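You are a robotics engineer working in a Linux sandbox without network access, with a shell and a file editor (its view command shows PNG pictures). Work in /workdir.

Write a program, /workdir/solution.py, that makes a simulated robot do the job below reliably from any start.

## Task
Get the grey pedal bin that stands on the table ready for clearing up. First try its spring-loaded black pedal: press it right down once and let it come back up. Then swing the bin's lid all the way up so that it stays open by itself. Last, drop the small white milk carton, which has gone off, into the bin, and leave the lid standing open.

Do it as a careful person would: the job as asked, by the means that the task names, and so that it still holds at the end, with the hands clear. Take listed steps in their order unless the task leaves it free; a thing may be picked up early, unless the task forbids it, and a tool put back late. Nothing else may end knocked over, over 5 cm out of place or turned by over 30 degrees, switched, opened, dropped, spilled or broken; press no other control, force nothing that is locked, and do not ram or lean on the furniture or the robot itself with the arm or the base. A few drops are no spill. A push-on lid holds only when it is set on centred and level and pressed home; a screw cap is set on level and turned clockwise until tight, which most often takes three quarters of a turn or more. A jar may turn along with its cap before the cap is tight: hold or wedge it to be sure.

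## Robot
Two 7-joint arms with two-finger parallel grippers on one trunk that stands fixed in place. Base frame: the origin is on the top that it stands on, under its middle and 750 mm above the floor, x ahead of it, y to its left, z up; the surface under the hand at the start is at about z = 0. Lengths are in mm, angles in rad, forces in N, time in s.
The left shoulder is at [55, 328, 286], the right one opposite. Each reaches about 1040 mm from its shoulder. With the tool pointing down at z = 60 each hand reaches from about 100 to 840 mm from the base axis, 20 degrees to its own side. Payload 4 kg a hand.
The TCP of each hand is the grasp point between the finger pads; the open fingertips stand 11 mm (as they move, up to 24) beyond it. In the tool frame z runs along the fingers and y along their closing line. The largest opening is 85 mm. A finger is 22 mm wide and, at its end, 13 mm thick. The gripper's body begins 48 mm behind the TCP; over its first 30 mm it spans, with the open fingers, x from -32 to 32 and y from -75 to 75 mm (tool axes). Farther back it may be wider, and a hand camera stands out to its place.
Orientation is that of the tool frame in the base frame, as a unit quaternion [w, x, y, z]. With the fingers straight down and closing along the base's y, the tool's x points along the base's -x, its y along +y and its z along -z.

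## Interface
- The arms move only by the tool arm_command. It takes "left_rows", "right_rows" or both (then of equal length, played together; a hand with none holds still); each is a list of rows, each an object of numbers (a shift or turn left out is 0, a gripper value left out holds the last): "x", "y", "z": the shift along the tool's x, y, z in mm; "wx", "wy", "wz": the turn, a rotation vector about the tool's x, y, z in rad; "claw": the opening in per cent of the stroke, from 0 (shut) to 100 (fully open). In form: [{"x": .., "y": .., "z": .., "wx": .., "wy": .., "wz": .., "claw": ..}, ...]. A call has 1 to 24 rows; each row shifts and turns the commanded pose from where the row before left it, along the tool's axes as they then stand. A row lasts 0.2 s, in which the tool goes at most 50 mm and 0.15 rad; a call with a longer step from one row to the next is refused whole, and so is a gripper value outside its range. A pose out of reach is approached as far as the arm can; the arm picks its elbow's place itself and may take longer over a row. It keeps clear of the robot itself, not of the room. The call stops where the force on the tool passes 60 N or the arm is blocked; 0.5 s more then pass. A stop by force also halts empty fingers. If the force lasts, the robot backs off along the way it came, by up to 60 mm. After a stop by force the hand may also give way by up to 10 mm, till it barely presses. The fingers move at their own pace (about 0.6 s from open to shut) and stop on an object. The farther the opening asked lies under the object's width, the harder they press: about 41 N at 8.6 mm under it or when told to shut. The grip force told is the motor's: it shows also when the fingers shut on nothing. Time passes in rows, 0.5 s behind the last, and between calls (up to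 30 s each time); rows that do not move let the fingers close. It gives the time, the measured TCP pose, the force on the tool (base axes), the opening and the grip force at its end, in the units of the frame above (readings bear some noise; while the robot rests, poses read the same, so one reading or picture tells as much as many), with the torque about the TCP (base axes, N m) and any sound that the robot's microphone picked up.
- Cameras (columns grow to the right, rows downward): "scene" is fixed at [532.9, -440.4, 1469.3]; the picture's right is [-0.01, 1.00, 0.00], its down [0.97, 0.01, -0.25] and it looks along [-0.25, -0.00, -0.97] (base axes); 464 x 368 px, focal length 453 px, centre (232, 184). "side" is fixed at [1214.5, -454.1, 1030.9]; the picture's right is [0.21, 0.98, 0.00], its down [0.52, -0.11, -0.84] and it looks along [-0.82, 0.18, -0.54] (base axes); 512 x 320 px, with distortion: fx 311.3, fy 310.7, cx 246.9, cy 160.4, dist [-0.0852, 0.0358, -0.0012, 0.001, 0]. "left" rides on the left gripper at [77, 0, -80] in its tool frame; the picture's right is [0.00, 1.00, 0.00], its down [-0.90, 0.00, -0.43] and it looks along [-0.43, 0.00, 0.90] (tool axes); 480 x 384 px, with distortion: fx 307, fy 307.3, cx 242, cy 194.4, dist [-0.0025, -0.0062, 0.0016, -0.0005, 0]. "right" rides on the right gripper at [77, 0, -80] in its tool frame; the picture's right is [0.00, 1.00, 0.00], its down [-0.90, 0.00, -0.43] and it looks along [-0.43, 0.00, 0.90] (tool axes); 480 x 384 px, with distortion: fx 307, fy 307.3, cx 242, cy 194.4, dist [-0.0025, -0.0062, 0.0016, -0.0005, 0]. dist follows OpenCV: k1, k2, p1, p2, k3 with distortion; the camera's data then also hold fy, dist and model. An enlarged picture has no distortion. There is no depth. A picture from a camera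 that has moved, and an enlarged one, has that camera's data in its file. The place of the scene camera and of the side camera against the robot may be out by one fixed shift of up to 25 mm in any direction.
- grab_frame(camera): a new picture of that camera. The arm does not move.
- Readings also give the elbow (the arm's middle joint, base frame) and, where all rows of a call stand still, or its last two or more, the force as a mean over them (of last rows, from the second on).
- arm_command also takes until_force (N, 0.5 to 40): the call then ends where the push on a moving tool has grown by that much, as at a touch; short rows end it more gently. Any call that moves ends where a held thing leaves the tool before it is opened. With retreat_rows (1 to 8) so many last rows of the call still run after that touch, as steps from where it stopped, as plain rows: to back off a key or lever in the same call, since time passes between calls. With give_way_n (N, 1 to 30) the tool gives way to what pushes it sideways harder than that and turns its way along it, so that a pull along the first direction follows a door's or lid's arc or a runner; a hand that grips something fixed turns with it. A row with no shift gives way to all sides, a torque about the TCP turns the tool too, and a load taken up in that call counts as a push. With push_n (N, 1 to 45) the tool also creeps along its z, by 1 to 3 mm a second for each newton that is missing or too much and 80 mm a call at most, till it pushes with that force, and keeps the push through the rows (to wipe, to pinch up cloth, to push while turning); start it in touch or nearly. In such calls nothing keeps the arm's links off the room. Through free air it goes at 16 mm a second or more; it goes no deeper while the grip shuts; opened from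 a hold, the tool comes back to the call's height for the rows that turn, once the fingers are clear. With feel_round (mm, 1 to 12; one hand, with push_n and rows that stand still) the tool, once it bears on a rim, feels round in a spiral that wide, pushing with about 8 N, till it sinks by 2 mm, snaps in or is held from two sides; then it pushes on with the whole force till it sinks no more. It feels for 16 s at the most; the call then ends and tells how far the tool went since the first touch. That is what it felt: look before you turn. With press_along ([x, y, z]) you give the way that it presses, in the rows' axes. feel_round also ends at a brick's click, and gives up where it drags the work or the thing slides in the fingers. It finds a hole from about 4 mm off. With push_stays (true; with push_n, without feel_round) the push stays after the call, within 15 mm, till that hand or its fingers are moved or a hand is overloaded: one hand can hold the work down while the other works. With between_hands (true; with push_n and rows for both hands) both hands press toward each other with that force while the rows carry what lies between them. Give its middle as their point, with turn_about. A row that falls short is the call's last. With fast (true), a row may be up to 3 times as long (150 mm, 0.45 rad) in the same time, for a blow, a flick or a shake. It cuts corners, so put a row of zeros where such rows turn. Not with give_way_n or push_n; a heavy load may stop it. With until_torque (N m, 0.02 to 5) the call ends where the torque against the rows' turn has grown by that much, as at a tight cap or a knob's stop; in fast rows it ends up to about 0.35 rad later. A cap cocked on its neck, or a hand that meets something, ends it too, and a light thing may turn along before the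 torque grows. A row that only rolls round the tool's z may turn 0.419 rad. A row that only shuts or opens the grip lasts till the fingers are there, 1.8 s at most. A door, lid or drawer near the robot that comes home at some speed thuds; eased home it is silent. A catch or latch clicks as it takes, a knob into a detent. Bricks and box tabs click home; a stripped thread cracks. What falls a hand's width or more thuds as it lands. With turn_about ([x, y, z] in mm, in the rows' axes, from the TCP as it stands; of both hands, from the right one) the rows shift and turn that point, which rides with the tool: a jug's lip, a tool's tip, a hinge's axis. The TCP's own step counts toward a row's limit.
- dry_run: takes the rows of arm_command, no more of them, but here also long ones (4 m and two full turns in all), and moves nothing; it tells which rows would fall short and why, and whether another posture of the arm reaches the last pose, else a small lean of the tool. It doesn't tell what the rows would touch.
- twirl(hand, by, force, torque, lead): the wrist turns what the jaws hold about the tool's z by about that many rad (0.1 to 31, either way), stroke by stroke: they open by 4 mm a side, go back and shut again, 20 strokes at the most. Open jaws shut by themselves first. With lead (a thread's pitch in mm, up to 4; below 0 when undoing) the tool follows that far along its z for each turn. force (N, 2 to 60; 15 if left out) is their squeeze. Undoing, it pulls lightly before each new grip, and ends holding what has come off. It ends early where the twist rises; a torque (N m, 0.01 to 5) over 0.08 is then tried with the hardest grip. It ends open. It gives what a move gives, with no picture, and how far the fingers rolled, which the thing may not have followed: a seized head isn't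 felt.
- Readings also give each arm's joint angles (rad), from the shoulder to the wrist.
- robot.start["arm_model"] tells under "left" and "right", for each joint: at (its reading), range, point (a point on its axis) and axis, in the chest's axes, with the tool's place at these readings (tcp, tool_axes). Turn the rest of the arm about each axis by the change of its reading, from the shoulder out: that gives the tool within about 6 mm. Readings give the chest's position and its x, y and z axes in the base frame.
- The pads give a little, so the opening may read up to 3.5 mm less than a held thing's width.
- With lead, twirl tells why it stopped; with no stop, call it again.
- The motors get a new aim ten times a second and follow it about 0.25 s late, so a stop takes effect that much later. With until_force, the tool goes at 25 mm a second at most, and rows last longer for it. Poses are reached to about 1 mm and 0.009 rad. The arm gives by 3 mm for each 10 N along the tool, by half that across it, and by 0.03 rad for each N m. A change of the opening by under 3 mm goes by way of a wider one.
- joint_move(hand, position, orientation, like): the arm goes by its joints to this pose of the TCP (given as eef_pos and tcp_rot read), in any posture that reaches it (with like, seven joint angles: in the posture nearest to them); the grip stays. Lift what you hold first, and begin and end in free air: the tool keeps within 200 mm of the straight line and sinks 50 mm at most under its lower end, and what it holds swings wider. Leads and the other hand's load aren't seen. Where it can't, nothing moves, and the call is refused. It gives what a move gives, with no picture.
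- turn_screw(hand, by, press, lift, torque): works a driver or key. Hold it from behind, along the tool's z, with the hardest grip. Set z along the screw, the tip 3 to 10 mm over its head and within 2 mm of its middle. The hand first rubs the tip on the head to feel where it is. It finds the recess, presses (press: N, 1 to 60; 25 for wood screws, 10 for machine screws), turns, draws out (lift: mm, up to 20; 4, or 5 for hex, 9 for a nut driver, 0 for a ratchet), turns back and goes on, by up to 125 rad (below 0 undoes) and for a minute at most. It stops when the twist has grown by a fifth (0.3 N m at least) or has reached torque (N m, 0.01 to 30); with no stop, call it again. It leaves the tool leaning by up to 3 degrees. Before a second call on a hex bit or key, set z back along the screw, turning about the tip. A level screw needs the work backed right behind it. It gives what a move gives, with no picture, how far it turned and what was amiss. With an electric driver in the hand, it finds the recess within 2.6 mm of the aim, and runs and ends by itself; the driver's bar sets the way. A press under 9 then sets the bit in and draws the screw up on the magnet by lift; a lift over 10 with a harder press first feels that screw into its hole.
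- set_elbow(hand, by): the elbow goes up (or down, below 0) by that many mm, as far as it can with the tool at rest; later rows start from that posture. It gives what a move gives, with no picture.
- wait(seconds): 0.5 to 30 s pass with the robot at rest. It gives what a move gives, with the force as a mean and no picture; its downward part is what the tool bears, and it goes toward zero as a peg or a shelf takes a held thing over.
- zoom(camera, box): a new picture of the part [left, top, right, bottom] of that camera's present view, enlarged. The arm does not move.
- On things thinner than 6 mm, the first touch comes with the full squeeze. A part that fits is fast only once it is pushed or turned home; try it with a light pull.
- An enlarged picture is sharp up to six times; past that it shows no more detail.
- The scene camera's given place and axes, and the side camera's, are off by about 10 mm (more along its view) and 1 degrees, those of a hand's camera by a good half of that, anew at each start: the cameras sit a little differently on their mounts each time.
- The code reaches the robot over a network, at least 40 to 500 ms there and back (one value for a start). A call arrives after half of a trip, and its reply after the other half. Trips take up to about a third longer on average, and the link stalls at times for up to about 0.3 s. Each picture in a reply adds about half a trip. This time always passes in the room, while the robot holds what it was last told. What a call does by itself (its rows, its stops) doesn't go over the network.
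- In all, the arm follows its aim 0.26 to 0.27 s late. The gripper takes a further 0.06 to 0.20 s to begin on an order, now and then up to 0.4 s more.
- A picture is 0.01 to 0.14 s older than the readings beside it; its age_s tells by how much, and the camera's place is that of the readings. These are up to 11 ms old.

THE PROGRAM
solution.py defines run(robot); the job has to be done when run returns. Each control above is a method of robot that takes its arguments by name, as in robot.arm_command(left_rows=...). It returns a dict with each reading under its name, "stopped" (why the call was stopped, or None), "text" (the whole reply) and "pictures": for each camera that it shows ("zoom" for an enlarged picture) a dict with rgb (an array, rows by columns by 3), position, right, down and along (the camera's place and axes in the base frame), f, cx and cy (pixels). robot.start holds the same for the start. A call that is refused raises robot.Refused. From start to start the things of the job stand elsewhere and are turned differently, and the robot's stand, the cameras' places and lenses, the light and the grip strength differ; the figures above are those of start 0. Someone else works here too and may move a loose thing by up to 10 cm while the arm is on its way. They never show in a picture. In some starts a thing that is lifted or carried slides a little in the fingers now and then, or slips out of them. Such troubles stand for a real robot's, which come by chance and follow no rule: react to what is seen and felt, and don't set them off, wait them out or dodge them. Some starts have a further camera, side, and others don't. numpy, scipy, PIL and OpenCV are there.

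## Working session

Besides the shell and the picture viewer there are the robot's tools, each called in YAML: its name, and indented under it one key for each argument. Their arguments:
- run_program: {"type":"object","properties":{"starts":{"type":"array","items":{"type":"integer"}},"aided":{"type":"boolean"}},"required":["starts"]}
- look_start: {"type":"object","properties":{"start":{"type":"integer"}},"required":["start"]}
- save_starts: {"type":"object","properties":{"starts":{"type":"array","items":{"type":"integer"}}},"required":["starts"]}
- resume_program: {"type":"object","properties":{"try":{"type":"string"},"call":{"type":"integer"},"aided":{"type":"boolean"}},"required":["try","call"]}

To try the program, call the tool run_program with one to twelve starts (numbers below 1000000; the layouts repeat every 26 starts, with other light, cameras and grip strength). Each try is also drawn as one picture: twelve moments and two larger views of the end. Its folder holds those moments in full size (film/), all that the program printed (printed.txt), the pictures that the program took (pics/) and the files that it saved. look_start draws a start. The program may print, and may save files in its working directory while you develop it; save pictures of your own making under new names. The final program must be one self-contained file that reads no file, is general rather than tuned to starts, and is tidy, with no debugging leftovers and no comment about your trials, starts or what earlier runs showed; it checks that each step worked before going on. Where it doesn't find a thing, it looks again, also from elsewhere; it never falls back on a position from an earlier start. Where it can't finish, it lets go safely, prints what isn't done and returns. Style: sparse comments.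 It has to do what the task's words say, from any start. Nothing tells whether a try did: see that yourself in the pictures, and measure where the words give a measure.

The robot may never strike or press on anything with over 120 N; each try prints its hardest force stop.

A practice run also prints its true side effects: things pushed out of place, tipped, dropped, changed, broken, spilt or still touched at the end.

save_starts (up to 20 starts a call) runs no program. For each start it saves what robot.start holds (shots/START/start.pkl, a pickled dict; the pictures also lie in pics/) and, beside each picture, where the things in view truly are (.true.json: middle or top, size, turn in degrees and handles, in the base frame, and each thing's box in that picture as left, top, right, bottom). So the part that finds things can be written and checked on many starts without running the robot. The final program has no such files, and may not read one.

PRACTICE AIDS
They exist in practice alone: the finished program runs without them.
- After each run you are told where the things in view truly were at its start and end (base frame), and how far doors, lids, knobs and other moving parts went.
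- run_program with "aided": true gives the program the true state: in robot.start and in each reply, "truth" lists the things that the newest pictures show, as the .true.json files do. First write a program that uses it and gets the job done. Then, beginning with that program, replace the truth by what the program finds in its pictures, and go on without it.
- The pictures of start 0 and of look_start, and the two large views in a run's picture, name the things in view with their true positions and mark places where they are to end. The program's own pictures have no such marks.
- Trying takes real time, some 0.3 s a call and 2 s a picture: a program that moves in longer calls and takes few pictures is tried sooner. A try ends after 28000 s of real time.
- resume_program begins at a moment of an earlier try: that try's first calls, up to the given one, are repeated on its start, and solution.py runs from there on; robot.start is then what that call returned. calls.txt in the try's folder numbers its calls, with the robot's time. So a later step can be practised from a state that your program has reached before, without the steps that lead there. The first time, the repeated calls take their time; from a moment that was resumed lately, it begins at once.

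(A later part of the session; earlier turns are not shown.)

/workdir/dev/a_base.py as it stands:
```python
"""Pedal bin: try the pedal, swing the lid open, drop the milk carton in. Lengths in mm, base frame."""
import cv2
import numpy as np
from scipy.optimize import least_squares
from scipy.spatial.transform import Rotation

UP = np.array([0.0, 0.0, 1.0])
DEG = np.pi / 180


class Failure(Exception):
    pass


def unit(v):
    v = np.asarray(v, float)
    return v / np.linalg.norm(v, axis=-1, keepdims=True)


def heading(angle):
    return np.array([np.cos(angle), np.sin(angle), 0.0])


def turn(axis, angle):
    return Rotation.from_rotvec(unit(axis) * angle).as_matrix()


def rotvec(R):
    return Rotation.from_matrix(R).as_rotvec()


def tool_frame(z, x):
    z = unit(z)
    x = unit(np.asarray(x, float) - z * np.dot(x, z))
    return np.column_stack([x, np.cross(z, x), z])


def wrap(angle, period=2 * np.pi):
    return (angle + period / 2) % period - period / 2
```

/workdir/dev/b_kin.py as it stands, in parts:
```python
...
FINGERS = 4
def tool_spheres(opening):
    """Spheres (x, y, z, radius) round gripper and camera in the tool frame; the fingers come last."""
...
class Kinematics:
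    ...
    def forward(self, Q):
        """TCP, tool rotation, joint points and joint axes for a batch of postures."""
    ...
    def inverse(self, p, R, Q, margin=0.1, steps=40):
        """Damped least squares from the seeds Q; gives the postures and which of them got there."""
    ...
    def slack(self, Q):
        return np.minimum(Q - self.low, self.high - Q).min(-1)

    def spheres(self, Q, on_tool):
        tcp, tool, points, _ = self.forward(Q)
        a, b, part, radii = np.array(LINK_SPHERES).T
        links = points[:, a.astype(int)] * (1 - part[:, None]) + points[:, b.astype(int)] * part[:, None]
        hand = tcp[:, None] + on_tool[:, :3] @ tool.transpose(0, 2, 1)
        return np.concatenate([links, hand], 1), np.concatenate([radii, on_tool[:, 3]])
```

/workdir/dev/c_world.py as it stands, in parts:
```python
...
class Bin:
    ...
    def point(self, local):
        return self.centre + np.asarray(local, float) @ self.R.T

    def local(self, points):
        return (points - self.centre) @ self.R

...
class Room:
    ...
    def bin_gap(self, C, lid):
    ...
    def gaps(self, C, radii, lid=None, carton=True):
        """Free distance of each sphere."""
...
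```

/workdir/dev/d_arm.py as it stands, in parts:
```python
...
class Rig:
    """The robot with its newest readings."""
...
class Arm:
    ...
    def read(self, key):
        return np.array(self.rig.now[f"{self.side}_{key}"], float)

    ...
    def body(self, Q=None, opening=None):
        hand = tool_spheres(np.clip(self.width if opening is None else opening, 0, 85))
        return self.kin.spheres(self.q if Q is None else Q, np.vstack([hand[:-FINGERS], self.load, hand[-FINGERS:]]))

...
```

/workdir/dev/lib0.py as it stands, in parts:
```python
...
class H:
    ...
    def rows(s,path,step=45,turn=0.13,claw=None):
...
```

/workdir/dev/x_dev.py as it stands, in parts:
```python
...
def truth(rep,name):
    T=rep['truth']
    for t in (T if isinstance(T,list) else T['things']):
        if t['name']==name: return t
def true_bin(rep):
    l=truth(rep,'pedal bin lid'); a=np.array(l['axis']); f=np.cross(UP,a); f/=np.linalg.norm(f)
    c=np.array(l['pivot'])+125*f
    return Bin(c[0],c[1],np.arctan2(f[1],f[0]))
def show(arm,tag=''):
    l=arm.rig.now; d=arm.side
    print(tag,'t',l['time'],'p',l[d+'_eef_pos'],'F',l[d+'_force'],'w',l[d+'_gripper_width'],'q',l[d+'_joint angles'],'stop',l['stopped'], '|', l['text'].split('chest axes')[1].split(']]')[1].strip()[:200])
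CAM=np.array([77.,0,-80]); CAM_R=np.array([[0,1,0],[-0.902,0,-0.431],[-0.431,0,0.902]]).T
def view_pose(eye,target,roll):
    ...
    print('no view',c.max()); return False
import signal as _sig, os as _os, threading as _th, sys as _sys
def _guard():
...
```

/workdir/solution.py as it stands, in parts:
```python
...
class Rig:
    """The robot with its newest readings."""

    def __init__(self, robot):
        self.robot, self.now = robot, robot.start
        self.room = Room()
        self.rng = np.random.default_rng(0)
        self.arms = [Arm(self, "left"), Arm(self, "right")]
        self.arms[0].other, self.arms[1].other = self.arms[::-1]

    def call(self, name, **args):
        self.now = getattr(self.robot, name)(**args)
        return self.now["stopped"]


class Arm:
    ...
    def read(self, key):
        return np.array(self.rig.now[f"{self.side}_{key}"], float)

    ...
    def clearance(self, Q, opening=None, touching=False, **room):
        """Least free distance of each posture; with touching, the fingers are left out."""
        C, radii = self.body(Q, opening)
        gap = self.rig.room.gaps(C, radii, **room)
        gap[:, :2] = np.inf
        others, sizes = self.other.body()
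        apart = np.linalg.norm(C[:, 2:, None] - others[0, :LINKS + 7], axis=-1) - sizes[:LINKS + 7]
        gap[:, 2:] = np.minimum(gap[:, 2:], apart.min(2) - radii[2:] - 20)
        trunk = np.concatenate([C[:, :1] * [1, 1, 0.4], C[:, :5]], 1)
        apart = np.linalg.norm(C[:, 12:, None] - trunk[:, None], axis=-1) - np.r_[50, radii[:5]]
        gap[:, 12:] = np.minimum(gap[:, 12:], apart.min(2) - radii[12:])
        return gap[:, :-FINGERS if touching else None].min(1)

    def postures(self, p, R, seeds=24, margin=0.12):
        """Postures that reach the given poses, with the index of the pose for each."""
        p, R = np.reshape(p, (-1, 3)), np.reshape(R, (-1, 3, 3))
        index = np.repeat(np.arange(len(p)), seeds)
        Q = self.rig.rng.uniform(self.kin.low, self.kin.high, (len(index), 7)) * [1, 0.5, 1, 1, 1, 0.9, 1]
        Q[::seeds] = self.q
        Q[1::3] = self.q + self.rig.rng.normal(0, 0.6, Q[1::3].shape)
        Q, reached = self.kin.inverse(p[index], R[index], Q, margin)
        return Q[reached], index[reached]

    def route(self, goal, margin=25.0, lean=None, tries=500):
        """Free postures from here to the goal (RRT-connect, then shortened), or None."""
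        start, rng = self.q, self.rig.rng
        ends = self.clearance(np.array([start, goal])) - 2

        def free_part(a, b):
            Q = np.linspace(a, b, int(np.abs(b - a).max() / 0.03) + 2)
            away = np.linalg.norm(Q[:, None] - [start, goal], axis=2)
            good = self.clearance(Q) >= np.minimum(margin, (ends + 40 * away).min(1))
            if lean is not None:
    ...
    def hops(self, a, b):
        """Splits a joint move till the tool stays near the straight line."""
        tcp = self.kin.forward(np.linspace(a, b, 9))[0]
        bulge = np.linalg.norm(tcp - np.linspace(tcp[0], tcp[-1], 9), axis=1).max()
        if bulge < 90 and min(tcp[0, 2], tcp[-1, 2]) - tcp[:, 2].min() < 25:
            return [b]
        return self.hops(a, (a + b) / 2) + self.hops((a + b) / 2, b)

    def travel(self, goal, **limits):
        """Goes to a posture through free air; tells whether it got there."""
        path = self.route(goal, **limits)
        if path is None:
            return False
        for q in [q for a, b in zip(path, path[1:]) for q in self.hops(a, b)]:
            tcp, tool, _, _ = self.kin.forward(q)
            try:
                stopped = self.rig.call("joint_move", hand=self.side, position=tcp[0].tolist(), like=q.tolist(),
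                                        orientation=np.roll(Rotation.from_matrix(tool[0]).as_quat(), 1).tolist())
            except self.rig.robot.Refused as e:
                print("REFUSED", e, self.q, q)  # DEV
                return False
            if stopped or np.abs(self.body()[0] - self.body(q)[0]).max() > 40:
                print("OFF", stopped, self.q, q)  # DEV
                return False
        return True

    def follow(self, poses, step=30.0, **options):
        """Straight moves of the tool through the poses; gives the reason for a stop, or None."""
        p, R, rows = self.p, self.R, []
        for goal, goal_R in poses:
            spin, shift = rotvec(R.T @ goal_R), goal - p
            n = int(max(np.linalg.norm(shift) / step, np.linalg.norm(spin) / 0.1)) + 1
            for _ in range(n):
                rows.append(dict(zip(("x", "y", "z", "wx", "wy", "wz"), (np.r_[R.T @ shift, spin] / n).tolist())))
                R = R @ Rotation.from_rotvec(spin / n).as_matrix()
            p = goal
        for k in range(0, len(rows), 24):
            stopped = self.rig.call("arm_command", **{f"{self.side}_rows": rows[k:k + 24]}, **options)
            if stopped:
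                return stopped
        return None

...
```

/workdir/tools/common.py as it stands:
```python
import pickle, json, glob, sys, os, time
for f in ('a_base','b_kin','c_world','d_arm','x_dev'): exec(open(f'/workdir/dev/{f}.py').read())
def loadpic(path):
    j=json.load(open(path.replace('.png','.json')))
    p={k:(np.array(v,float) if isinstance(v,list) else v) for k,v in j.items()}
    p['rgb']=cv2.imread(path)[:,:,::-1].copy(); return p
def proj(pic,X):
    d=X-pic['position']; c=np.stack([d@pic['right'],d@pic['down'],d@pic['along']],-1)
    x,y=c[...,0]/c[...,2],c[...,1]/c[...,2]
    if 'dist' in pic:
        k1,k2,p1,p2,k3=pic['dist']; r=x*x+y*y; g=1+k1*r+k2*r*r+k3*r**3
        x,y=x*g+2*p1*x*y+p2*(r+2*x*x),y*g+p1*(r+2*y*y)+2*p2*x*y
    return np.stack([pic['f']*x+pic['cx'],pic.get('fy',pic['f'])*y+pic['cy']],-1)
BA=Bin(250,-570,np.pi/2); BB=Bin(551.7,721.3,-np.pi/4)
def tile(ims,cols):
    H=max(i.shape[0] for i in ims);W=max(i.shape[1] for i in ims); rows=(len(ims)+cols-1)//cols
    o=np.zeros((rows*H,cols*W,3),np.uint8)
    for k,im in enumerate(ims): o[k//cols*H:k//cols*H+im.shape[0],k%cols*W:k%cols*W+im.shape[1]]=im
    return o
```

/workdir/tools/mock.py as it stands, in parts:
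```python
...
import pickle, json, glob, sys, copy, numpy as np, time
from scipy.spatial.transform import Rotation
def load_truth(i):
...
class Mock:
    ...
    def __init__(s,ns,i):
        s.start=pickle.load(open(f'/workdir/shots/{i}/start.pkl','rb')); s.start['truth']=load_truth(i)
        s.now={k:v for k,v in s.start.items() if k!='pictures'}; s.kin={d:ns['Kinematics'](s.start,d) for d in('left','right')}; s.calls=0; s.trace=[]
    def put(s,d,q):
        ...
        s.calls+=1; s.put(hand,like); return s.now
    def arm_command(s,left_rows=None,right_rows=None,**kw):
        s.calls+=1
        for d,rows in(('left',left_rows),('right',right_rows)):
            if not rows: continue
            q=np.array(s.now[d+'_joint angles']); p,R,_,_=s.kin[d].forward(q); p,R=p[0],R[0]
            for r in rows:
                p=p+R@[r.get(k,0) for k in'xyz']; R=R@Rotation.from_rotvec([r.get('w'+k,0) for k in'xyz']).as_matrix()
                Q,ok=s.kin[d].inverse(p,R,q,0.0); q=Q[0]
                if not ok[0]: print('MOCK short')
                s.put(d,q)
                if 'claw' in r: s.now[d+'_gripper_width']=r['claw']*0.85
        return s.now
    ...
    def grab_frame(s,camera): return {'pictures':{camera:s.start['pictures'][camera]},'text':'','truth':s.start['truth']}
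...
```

```bash
cd /workdir; cat > /tmp/t.py <<'E'
exec(open('tools/common.py').read())
sys.path.insert(0,'tools'); from mock import Mock
log=pickle.load(open('runs/008_start3/log.pkl','rb'))
m=Mock(globals(),3); rig=Rig(m); rig.room.bin=true_bin(m.start); arm=rig.arms[0]
E=[(np.abs(arm.body(q)[0]-arm.body(q1)[0]).max(),q,q1,dt,np.abs(q-q0).max(),q0) for q0,q,q1,r,st,dt in log if not r]
E.sort(key=lambda e:-e[0])
for e in E[:14]: print(round(e[0]),e[1],e[2]-e[1],round(e[3],1),round(e[4],2),e[1]-e[5], arm.kin.forward(e[1])[2][0,3].round(0))
E
timeout 60 python3 /tmp/t.py
```

```text
156 [ 1.01 -1.45  0.84  2.41  0.47  0.54  1.79] [-0.28  0.39  0.33  0.01 -1.07  0.06  1.21] 5.8 0.85 [-0.05 -0.85  0.79 -0.   -0.61  0.41 -0.44] [-156.  687.  342.]
48 [ 1.82 -1.3   0.73  1.55 -2.47 -1.73  1.15] [-0.12  0.12  0.18  0.   -0.15  0.12  0.18] 2.6 0.71 [ 0.71 -0.28  0.48 -0.2   0.03  0.09 -0.13] [167. 720. 403.]
26 [ 2.93 -0.52  2.93  1.13 -0.07  1.8   2.62] [-0.12 -0.02 -0.22  0.01  0.08 -0.01 -0.08] 2.7 0.89 [ 0.09 -0.21  0.89 -0.18 -0.67  0.11 -0.02] [268. 355. 651.]
26 [ 2.93  0.38  1.82  2.41 -2.85 -1.01  2.93] [ 0.04 -0.07 -0.03 -0.    0.06 -0.03 -0.12] 2.8 0.7 [ 0.58  0.66  0.42  0.1  -0.7  -0.61  0.37] [-97. 284. 674.]
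21 [ 1.99 -0.45  0.56  1.56 -2.12 -1.88  1.31] [-0.1   0.03 -0.03  0.   -0.04  0.06  0.04] 3.1 0.91 [ 0.91 -0.08 -0.18 -0.33  0.39  0.03  0.16] [140. 493. 666.]
20 [ 2.93  0.21  2.54  2.19 -2.33 -1.63  2.18] [-0.17  0.04 -0.12 -0.   -0.02  0.05  0.06] 2.8 0.69 [ 0.01 -0.4   0.28  0.09  0.15 -0.06 -0.69] [-25. 295. 697.]
19 [ 2.83 -0.58  2.28  1.77 -2.06 -1.1   1.98] [-0.06 -0.05 -0.12 -0.    0.06 -0.08 -0.04] 3.1 0.84 [-0.09 -0.24  0.36 -0.64  0.2   0.84  0.11] [280. 383. 641.]
19 [ 1.18 -1.03  0.22  1.75 -2.47 -1.87  1.22] [-0.06  0.01  0.03  0.   -0.03  0.04  0.06] 2.2 0.5 [ 0.35 -0.47  0.17  0.5  -0.26 -0.15 -0.16] [-73. 665. 503.]
18 [ 0.45  0.96  1.47  1.54 -1.71  1.92  2.93] [-0.01 -0.05 -0.08 -0.    0.06 -0.07  0.01] 2.3 0.54 [-0.06  0.54  0.42  0.21 -0.34  0.02  0.01] [380. 189. 520.]
17 [ 2.73 -0.82  2.37  1.51 -1.83 -0.32  2.93] [-0.04 -0.04 -0.1  -0.    0.08 -0.07 -0.03] 3.4 0.74 [ 0.47 -0.29  0.13 -0.37  0.22 -0.74  0.01] [347. 437. 575.]
16 [ 2.44 -0.23  1.16  1.48 -2.02 -1.25  1.55] [-0.09  0.04 -0.03 -0.   -0.06  0.05  0.03] 3.2 0.84 [ 0.03 -0.02 -0.82 -0.41 -0.25 -0.84 -0.67] [133. 380. 697.]
16 [ 2.93 -0.27  2.21  1.31  0.53  1.65  2.7 ] [-0.09 -0.04 -0.17  0.    0.06  0.03 -0.06] 2.9 0.76 [-0.01  0.44 -0.26  0.09 -0.71 -0.26  0.76] [167. 337. 693.]
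15 [ 2.39 -0.64  2.17  0.71 -0.77  1.92  2.93] [-0.03 -0.03 -0.16  0.01  0.12 -0.04 -0.04] 2.6 0.69 [-0.53  0.31 -0.16  0.17 -0.69  0.14  0.04] [251. 489. 626.]
14 [ 0.9   0.79  0.61  1.42 -0.9   1.92  2.93] [-0.05 -0.02 -0.09  0.    0.04 -0.04 -0.04] 3.2 0.78 [ 0.47 -0.12 -0.78 -0.11  0.75  0.07 -0.01] [252.  98. 579.]
```

```bash
cd /workdir; cat > dev/d_arm.py <<'E'


# ---------------------------------------------------------------- moving

CAMERA = np.array([77.0, 0.0, -80.0])
SIGHT = unit([-0.33, 0.0, 0.94])


class Arm:
    def __init__(self, rig, side):
        self.rig, self.side, self.other = rig, side, None
        self.kin = Kinematics(rig.now, side)
        self.load = np.zeros((0, 4))
        self.mount = np.zeros(6)
        self.aim = self.p, self.R

    def read(self, key):
        return np.array(self.rig.now[f"{self.side}_{key}"], float)

    @property
    def q(self):
        return self.read("joint angles")

    @property
    def p(self):
        return self.read("eef_pos")

    @property
    def R(self):
        return Rotation.from_quat(np.roll(self.read("tcp_rot"), -1)).as_matrix()

    @property
    def width(self):
        return float(self.read("gripper_width"))

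    def body(self, Q=None, opening=None):
        hand = tool_spheres(np.clip(self.width if opening is None else opening, 0, 85))
        on_tool = np.vstack([hand[:-FINGERS], self.load, hand[-FINGERS:]])
        return self.kin.spheres(self.q if Q is None else Q, on_tool)

    def clearance(self, Q, opening=None, touching=False, **room):
        """Least free distance of each posture; with touching, the fingers are left out."""
        C, radii = self.body(Q, opening)
        gap = self.rig.room.gaps(C, radii, **room)
        gap[:, :2] = np.inf
        others, sizes = self.other.body()
        apart = cdist(C[:, 2:].reshape(-1, 3), others[0]) - sizes
        gap[:, 2:] = np.minimum(gap[:, 2:], apart.min(1).reshape(len(C), -1) - radii[2:] - 50)
        trunk = np.concatenate([C[:, :1] * [1, 1, 0.4], C[:, :5]], 1)
        apart = np.linalg.norm(C[:, 12:, None] - trunk[:, None], axis=-1) - np.r_[50, radii[:5]]
        gap[:, 12:] = np.minimum(gap[:, 12:], apart.min(2) - radii[12:])
        return gap[:, :-FINGERS if touching else None].min(1)

    def effort(self, Q):
        """Cost of a posture: the way there, a low elbow, joints near their ends."""
        elbow = self.kin.forward(Q)[2][:, 3, 2]
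        return (np.abs(Q - self.q) @ [1, 1, 1, 1, 0.7, 0.7, 0.4] + np.maximum(480 - elbow, 0) / 80
                + 10 * np.maximum(0.3 - self.kin.slack(Q), 0))

    def postures(self, p, R, seeds, margin=0.15):
        """Postures that reach the given poses, with the index of the pose for each."""
        p, R = np.reshape(p, (-1, 3)), np.reshape(R, (-1, 3, 3))
        wrist = np.linalg.norm(p - 310 * R[:, :, 2] - self.kin.shoulder, axis=1)
        index = np.repeat(np.flatnonzero((wrist > 240) & (wrist < 730)), seeds)
        if not len(index):
            return np.zeros((0, 7)), index
        Q = self.rig.rng.uniform(self.kin.low, self.kin.high, (len(index), 7)) * [1, 0.5, 1, 1, 1, 0.9, 1]
        Q[1::2] = self.q + self.rig.rng.normal(0, 0.6, Q[1::2].shape)
        Q[::seeds] = self.q
        Q, reached = self.kin.inverse(p[index], R[index], Q, margin)
        return Q[reached], index[reached]

    def tracks(self, P, R, seeds=6):
        """Postures along each of the tool paths P, R that the arm can follow, with the index of the path."""
        Q, index = self.postures(P[:, 0], R[:, 0], seeds)
        track = Q[:, None]
        for k in range(1, P.shape[1]):
            Q, reached = self.kin.inverse(P[index, k], R[index, k], track[:, -1], 0.1, 8)
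            track, index = np.concatenate([track, Q[:, None]], 1)[reached], index[reached]
        return track, index

    def route(self, goal, margin=35.0, lean=None, tries=300):
        """Free postures from here to the goal (RRT-connect, then shortened), or None."""
        start, rng = self.q, self.rig.rng
        ends = self.clearance(np.array([start, goal])) - 2

        def free_part(a, b):
            Q = np.linspace(a, b, int(np.abs(b - a).max() / 0.03) + 2)
            away = np.linalg.norm(Q[:, None] - [start, goal], axis=2)
            good = self.clearance(Q) >= np.minimum(margin, (ends + 30 * away).min(1))
            if lean is not None:
                good &= -self.kin.forward(Q)[1][:, 2, 2] > np.cos(lean)
            return (b, True) if good.all() else (Q[max(np.argmin(good) - 3, 0)], False)

        def grow(tree, target):
            k = int(np.argmin(np.linalg.norm(np.array([n[0] for n in tree]) - target, axis=1)))
            node, arrived = free_part(tree[k][0], target)
            tree.append((node, tree[k]))
            return arrived

        def branch(node):
            return branch(node[1]) + [node[0]] if node else []

        trees = [[(start, None)], [(goal, None)]]
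        joined = grow(trees[0], goal)
        for k in range(tries):
            if joined:
                break
            sample = start + (goal - start) * rng.random() + rng.normal(0, 0.25 + k / 250, 7)
            grow(trees[k % 2], np.clip(sample, self.kin.low + 0.15, self.kin.high - 0.15))
            joined = grow(trees[1 - k % 2], trees[k % 2][-1][0])
        if not joined:
            return None
        path = branch(trees[0][-1]) + branch(trees[1][-1])[-2::-1]
        for _ in range(3 if len(path) > 2 else 0):
            dense = [a + (b - a) * t for a, b in zip(path, path[1:]) for t in (0, 0.25, 0.5, 0.75)] + [goal]
            path, i = [dense[0]], 0
            while i < len(dense) - 1:
                i = next(j for j in range(len(dense) - 1, i, -1) if j == i + 1 or free_part(dense[i], dense[j])[1])
                path.append(dense[i])
        return path

    def hops(self, a, b):
        """Splits a joint move till the tool stays near the straight line."""
        tcp = self.kin.forward(np.linspace(a, b, 9))[0]
        bulge = np.linalg.norm(tcp - np.linspace(tcp[0], tcp[-1], 9), axis=1).max()
        if bulge < 50 and min(tcp[0, 2], tcp[-1, 2]) - tcp[:, 2].min() < 20 and np.abs(b - a)[:6].max() < 1.1:
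            return [b]
        return self.hops(a, (a + b) / 2) + self.hops((a + b) / 2, b)

    def hop(self, q):
        tcp, tool, _, _ = self.kin.forward(q)
        quaternion = np.roll(Rotation.from_matrix(tool[0]).as_quat(), 1)
        try:
            stopped = self.rig.call("joint_move", hand=self.side, position=tcp[0].tolist(),
                                    orientation=quaternion.tolist(), like=q.tolist())
        except self.rig.robot.Refused:
            print("REFUSED", self.q, q)  # DEV
            return False
        self.aim = (self.p, self.R) if stopped else (tcp[0], tool[0])
        if stopped or np.abs(self.body()[0] - self.body(q)[0]).max() >= 30: print("OFF", stopped, self.q, q)  # DEV
        return not stopped and np.abs(self.body()[0] - self.body(q)[0]).max() < 30

    def travel(self, goal, **limits):
        """Goes to a posture through free air; tells whether it got there."""
        for _ in range(2):
            holding, path = self.holding, self.route(goal, **limits)
            if path is None:
                return False
            if all(self.hop(q) for a, b in zip(path, path[1:]) for q in self.hops(a, b)):
                return True
            if holding and not self.holding:
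                return False
        return False

    def follow(self, poses, step=30.0, **options):
        """Straight moves of the tool through the poses; gives the reason for a stop, or None."""
        (p, R), rows = self.aim, []
        for goal, goal_R in poses:
            spin, shift = rotvec(R.T @ goal_R), goal - p
            n = int(max(np.linalg.norm(shift) / step, np.linalg.norm(spin) / 0.1)) + 1
            for _ in range(n):
                rows.append(dict(zip(("x", "y", "z", "wx", "wy", "wz"), (np.r_[R.T @ shift, spin] / n).tolist())))
                R = R @ Rotation.from_rotvec(spin / n).as_matrix()
            p = goal
        for k in range(0, len(rows), 24):
            stopped = self.rig.call("arm_command", **{f"{self.side}_rows": rows[k:k + 24]}, **options)
            if stopped:
                self.aim = self.p, self.R
                return stopped
        self.aim = (p, R) if np.linalg.norm(p - self.p) < 15 else (self.p, self.R)
        return None

    def shift(self, by, **options):
        return self.follow([(self.aim[0] + by, self.aim[1])], **options)

    def grip(self, opening):
        self.rig.call("arm_command", **{f"{self.side}_rows": [{"claw": float(np.clip(opening / 0.85, 0, 100))}]})

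    @property
    def holding(self):
        return len(self.load) > 0 and self.width > 30


class Rig:
    """The robot with its newest readings."""

    def __init__(self, robot):
        self.robot, self.now = robot, robot.start
        self.room = Room()
        self.rng = np.random.default_rng(0)
        self.arms = [Arm(self, "left"), Arm(self, "right")]
        self.arms[0].other, self.arms[1].other = self.arms[::-1]

    def call(self, name, **args):
        self.now = getattr(self.robot, name)(**args)
        return self.now["stopped"]

    def nearest_first(self, point):
        return sorted(self.arms, key=lambda arm: np.linalg.norm((arm.kin.shoulder - point)[:2]))

    def view(self, camera, picture=None):
        picture = picture or self.robot.grab_frame(camera=camera)["pictures"][camera]
        return View(picture, self.arms, next((arm for arm in self.arms if arm.side == camera), None))

    def look_at(self, target, arms, distance, elevation, cost=None):
        """A hand camera's view of the target from a free place within the given ranges, or None."""
        n = 260
        for arm in arms:
            rise, bearing = self.rng.uniform(*elevation, n) * DEG, self.rng.uniform(-np.pi, np.pi, n)
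            away = np.column_stack([np.cos(bearing) * np.cos(rise), np.sin(bearing) * np.cos(rise), np.sin(rise)])
            eyes = target + away * self.rng.uniform(*distance, (n, 1))
            R = np.array([tool_frame(-a, self.rng.normal(size=3) + UP) for a in away]) @ tool_frame(SIGHT, [1, 0, 0]).T
            rays = target + (eyes - target)[:, None] * np.linspace(0.1, 1, 12)[:, None]
            others, sizes = arm.other.body()
            seen = (cdist(rays.reshape(-1, 3), others[0]) - sizes).reshape(n, -1).min(1) > 60
            if self.room.bin is not None and np.linalg.norm(self.room.bin.local(target)[:2]) > 190:
                seen &= self.room.bin_gap(rays, self.room.lid).min(1) > 30
            eyes, R = eyes[seen], R[seen]
            Q, index = arm.postures(eyes - R @ CAMERA, R, 3)
            if not len(Q):
                continue
            free = arm.clearance(Q)
            total = 0.5 * arm.effort(Q) + np.maximum(70 - free, 0) / 20 + (cost(eyes, R)[index] if cost else 0)
            for k in [k for k in np.argsort(total) if free[k] > 40][:3]:
                if arm.travel(Q[k]):
                    return self.view(arm.side)
        return None
E
sed -i 's/^from scipy.spatial.transform import Rotation/from scipy.spatial.distance import cdist\nfrom scipy.spatial.transform import Rotation/' dev/a_base.py
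python3 - <<'E'
s=open('/workdir/dev/x_dev.py').read()
i=s.index('CAM=np.array'); j=s.index('import signal')
open('/workdir/dev/x_dev.py','w').write(s[:i].rstrip()+'\n')
open('/workdir/dev/y_guard.py','w').write('\n'+s[j:])
E
cat > dev/e5.py <<'E'
class View:
    def __init__(s,pic,arms,arm):
        s.d=dict(pic=pic,side=arm and arm.side,now={k:v for k,v in arms[0].rig.now.items() if k not in('pictures','truth')}); s.R=arm and arm.R; s.eye=np.array(pic['position'])
def run(robot):
    import pickle
    rig=Rig(robot); b=true_bin(robot.start); mt=truth(robot.start,'milk carton'); m=np.array(mt['centre']); out=[]
    def keep(tag,v):
        if v is None: print('none',tag)
        else: out.append((tag,v.d))
        return v
    for c in robot.start['pictures']: keep('start_'+c,rig.view(c,robot.start['pictures'][c]))
    v0=keep('bin0',rig.look_at(b.centre+[*rig.rng.normal(0,20,2),280],rig.nearest_first(b.centre),(450,600),(50,80)))
    keep('scene1',rig.view('scene'))
    rig.room.bin=b; rig.room.carton=m; arm=rig.nearest_first(b.centre)[0]; Rs=[v0.R]
    for k in (1,2):
        def cost(eyes,R):
            L=b.local(eyes); az=np.abs(np.arctan2(L[:,1],L[:,0]))
            return 3*az-1.5*np.min([np.linalg.norm(rotvec(R@r.T),axis=1) for r in Rs],0)
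        v=keep('bin%d'%k,rig.look_at(b.point([100,0,250]),[arm],(330,480),(30,62),cost))
        if v: Rs.append(v.R)
    eyes0=[]
    for k in (0,1):
        cost=lambda eyes,R: sum(-np.minimum(np.linalg.norm(eyes-e,axis=1),300)/60 for e in eyes0)+0*eyes[:,0]
        v=keep('carton%d'%k,rig.look_at(m+[*rig.rng.normal(0,20,2),0],[arm,arm.other],((380,480),(280,360))[k],(50,80),cost))
        if v: eyes0.append(v.eye)
    st={k:v for k,v in robot.start.items() if k not in('pictures',)}
    pickle.dump((st,out),open('views.pkl','wb'))
E
cat > tools/build.sh <<'E'
#!/bin/bash
cd /workdir/dev; cat a_base.py b_kin.py c_world.py d_arm.py "$@" y_guard.py > ../solution.py
E
chmod +x tools/build.sh; tools/build.sh x_dev.py e5.py; timeout 200 python3 tools/mock.py 0 3 22; rm -f views.pkl
```

```text
calls 8 cpu 0.9842071533203125
calls 6 cpu 0.5549554824829102
calls 8 cpu 1.3003430366516113
```

run_program:
  starts: [12,22,45,88]
  aided: true

```text
start 12: the program ran to its end; ended at 34 s after 12 calls; force stops 0; side effects: bin lid was not taken as far as it goes; picture: runs/009_start12/film.png
truly, at the start (base frame, mm): pedal middle [658.0, 615.0, 39.0], turned to -0.0 degrees (shut 0.0, open 6.0); pedal bin lid middle [552.0, 721.0, 363.0], turned to -0.0 degrees (shut 0.0, open 94.0); milk carton middle [650.0, 230.0, 65.0], turned 67.0 degrees; hook rig middle [430.0, 317.0, 0.0]; hook rig middle [406.0, 285.0, 0.0]; hook rig middle [437.0, 325.0, 0.0]; hook rig middle [475.0, 338.0, 0.0]; hook rig middle [482.0, 360.0, 0.0]; unsorted hook rig middle [302.0, -158.0, 0.0]
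truly, at the end (base frame, mm): pedal middle [658.0, 615.0, 39.0], turned to -0.0 degrees (shut 0.0, open 6.0); pedal bin lid middle [552.0, 721.0, 363.0], turned to -0.0 degrees (shut 0.0, open 94.0); milk carton middle [650.0, 230.0, 65.0], turned 67.0 degrees; empty pouch middle [649.0, 258.0, 2.0]; hook rig middle [475.0, 338.0, 0.0]; hook rig middle [482.0, 360.0, 0.0]; hook pouch middle [803.0, 352.0, 11.0]; rubber band middle [518.0, 150.0, 1.0]; hook rig middle [437.0, 325.0, 0.0]; hook rig middle [430.0, 317.0, 0.0]; rubber band middle [530.0, 127.0, 1.0]; hook rig middle [406.0, 285.0, 0.0]; foam board middle [832.0, 341.0, 3.0], turned 126.0 degrees; unsorted hook rig middle [302.0, -158.0, 0.0]
truly, parts that move: pedal turns from 0 (shut) to 6 (open) degrees: -0 at the start, -0 to -0 on the way, -0 at the end; pedal bin lid turns from 0 (shut) to 94 (open) degrees: -0 at the start, -0 to -0 on the way, -0 at the end

start 22: the program ran to its end; ended at 28 s after 14 calls; force stops 0; side effects: bin lid was not taken as far as it goes; picture: runs/009_start22/film.png
truly, at the start (base frame, mm): pedal middle [250.0, -420.0, 39.0], turned to -0.0 degrees (shut 0.0, open 6.0); pedal bin lid middle [250.0, -569.0, 363.0], turned to -0.0 degrees (shut 0.0, open 94.0); milk carton middle [342.0, -303.0, 62.0], turned 139.0 degrees; spool of braid middle [330.0, 300.0, 11.0], turned -98.0 degrees; long wooden rule middle [410.0, 411.0, 2.0], turned 0.0 degrees; pedal bin middle [250.0, -570.0, 173.0], turned -180.0 degrees; sorting tray middle [530.0, 260.0, 18.0], turned -90.0 degrees; magnifying glass middle [320.0, 150.0, 9.0], turned -10.0 degrees; hook rig middle [555.0, -364.0, 0.0]; hook pouch middle [333.0, -131.0, 11.0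]; hook rig middle [575.0, -353.0, 0.0]; empty pouch middle [505.0, -168.0, 2.0]
truly, at the end (base frame, mm): pedal middle [250.0, -420.0, 39.0], turned to -0.0 degrees (shut 0.0, open 6.0); pedal bin lid middle [250.0, -569.0, 363.0], turned to -0.0 degrees (shut 0.0, open 94.0); milk carton middle [342.0, -303.0, 62.0], turned 139.0 degrees; empty pouch middle [505.0, -168.0, 2.0]; hook rig middle [555.0, -364.0, 0.0]; hook pouch middle [333.0, -131.0, 11.0]; hook rig middle [575.0, -353.0, 0.0]; hook rig middle [611.0, -371.0, 0.0]; foam board middle [320.0, -103.0, 3.0], turned -99.0 degrees; hook rig middle [622.0, -370.0, 0.0]; spool of braid middle [330.0, 300.0, 11.0], turned -98.0 degrees; long wooden rule middle [410.0, 411.0, 2.0], turned 0.0 degrees; pedal bin middle [250.0, -570.0, 173.0], turned -180.0 degrees; hook rig middle [661.0, -364.0, 0.0]; sorting tray middle [530.0, 260.0, 18.0], turned -90.0 degrees; single fishing line middle [454.0, -574.0, 0.0]
truly, parts that move: pedal turns from 0 (shut) to 6 (open) degrees: -0 at the start, -0 to -0 on the way, -0 at the end; pedal bin lid turns from 0 (shut) to 94 (open) degrees: -0 at the start, -0 to -0 on the way, -0 at the end

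start 45: the program ran to its end; ended at 35 s after 14 calls; force stops 0; side effects: bin lid was not taken as far as it goes; picture: runs/009_start45/film.png
truly, at the start (base frame, mm): pedal middle [250.0, -420.0, 39.0], turned to -0.0 degrees (shut 0.0, open 6.0); pedal bin lid middle [250.0, -569.0, 363.0], turned to -0.0 degrees (shut 0.0, open 94.0); milk carton middle [621.0, 76.0, 62.0], turned 180.0 degrees; spool of braid middle [330.0, 300.0, 11.0], turned -98.0 degrees; long wooden rule middle [410.0, 411.0, 2.0], turned 0.0 degrees; pedal bin middle [250.0, -570.0, 173.0], turned -180.0 degrees; sorting tray middle [530.0, 260.0, 18.0], turned -90.0 degrees; magnifying glass middle [320.0, 150.0, 9.0], turned -10.0 degrees; hook rig middle [555.0, -364.0, 0.0]; hook pouch middle [333.0, -131.0, 11.0]; hook rig middle [575.0, -353.0, 0.0]; empty pouch middle [505.0, -168.0, 2.0]
truly, at the end (base frame, mm): pedal middle [250.0, -420.0, 39.0], turned to -0.0 degrees (shut 0.0, open 6.0); pedal bin lid middle [250.0, -569.0, 363.0], turned to -0.0 degrees (shut 0.0, open 94.0); milk carton middle [621.0, 76.0, 62.0], turned 180.0 degrees; hook of the far heap middle [672.0, -79.0, 1.0], turned 76.0 degrees; hook of the far heap middle [675.0, -77.0, 1.0], turned 140.0 degrees; hook of the far heap middle [661.0, -83.0, 1.0], turned 88.0 degrees; hook of the far heap middle [692.0, -84.0, 2.0], turned 12.0 degrees; hook of the far heap middle [682.0, -87.0, 2.0], turned 48.0 degrees; hook of the far heap middle [676.0, -87.0, 1.0], turned 57.0 degrees; hook of the far heap middle [698.0, -86.0, 2.0], turned -33.0 degrees; hook of the far heap middle [700.0, -83.0, 1.0], turned -126.0 degrees; hook of the far heap middle [674.0, -96.0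, 2.0], turned -54.0 degrees; hook of the far heap middle [696.0, -91.0, 1.0], turned -76.0 degrees; hook of the far heap middle [687.0, -96.0, 2.0], turned -63.0 degrees; hook of the far heap middle [665.0, -97.0, 1.0], turned 144.0 degrees; hook of the far heap middle [673.0, -99.0, 1.0], turned 99.0 degrees
truly, parts that move: pedal turns from 0 (shut) to 6 (open) degrees: -0 at the start, -0 to -0 on the way, -0 at the end; pedal bin lid turns from 0 (shut) to 94 (open) degrees: -0 at the start, -0 to -0 on the way, -0 at the end

start 88: the program ran to its end; ended at 33 s after 14 calls; force stops 0; side effects: bin lid was not taken as far as it goes; picture: runs/009_start88/film.png
truly, at the start (base frame, mm): pedal middle [250.0, -420.0, 39.0], turned to -0.0 degrees (shut 0.0, open 6.0); pedal bin lid middle [250.0, -569.0, 363.0], turned to -0.0 degrees (shut 0.0, open 94.0); milk carton middle [487.0, -71.0, 63.0], turned -134.0 degrees; spool of braid middle [330.0, 300.0, 11.0], turned -98.0 degrees; long wooden rule middle [410.0, 411.0, 2.0], turned 0.0 degrees; pedal bin middle [250.0, -570.0, 173.0], turned -180.0 degrees; sorting tray middle [530.0, 260.0, 18.0], turned -90.0 degrees; magnifying glass middle [320.0, 150.0, 9.0], turned -10.0 degrees; hook rig middle [555.0, -364.0, 0.0]; hook pouch middle [333.0, -131.0, 11.0]; hook rig middle [575.0, -353.0, 0.0]; empty pouch middle [505.0, -169.0, 2.0]
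truly, at the end (base frame, mm): pedal middle [250.0, -420.0, 39.0], turned to -0.0 degrees (shut 0.0, open 6.0); pedal bin lid middle [250.0, -569.0, 363.0], turned to -0.0 degrees (shut 0.0, open 94.0); milk carton middle [487.0, -71.0, 63.0], turned -134.0 degrees; empty pouch middle [505.0, -169.0, 2.0]; hook pouch middle [333.0, -131.0, 11.0]; tied hook middle [564.0, -199.0, 0.0], turned -50.0 degrees; foam board middle [320.0, -103.0, 3.0], turned -99.0 degrees; tied hook middle [596.0, -203.0, 1.0], turned -88.0 degrees; tied hook middle [600.0, -211.0, 0.0], turned -68.0 degrees; tied hook middle [632.0, -200.0, 0.0], turned -107.0 degrees; hook of the far heap middle [668.0, -101.0, 2.0], turned 2.0 degrees; hook of the far heap middle [665.0, -84.0, 0.0], turned -157.0 degrees; rubber band middle [686.0, -165.0, 1.0]; rubber band middle [678.0, -190.0, 1.0]; magnifying glass middle [320.0, 150.0, 9.0], turned -10.0 degrees; spool of braid middle [330.0, 300.0, 11.0], turned -98.0 degrees
truly, parts that move: pedal turns from 0 (shut) to 6 (open) degrees: -0 at the start, -0 to -0 on the way, -0 at the end; pedal bin lid turns from 0 (shut) to 94 (open) degrees: -0 at the start, -0 to -0 on the way, -0 at the end
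```

```bash
cd /workdir; ls runs/
```

```text
003_start0
004_start0
005_start9
006_start3
006_start9
007_start3
007_start9
008_start0
008_start3
009_start12
009_start22
009_start45
009_start88
```

```bash
cd /workdir; cat > /tmp/t.py <<'E'
exec(open('tools/common.py').read())
ims=[]
for d in sorted(glob.glob('runs/009_*')):
    st,out=pickle.load(open(d+'/views.pkl','rb'))
    for tag,v in out:
        if tag[:3] in('bin','car'): ims.append(cv2.resize(v['pic']['rgb'][:,:,::-1],None,fx=0.75,fy=0.75,interpolation=cv2.INTER_AREA))
cv2.imwrite('view/a.png',tile(ims,5))
E
timeout 60 python3 /tmp/t.py
```

```text
(no output)
```

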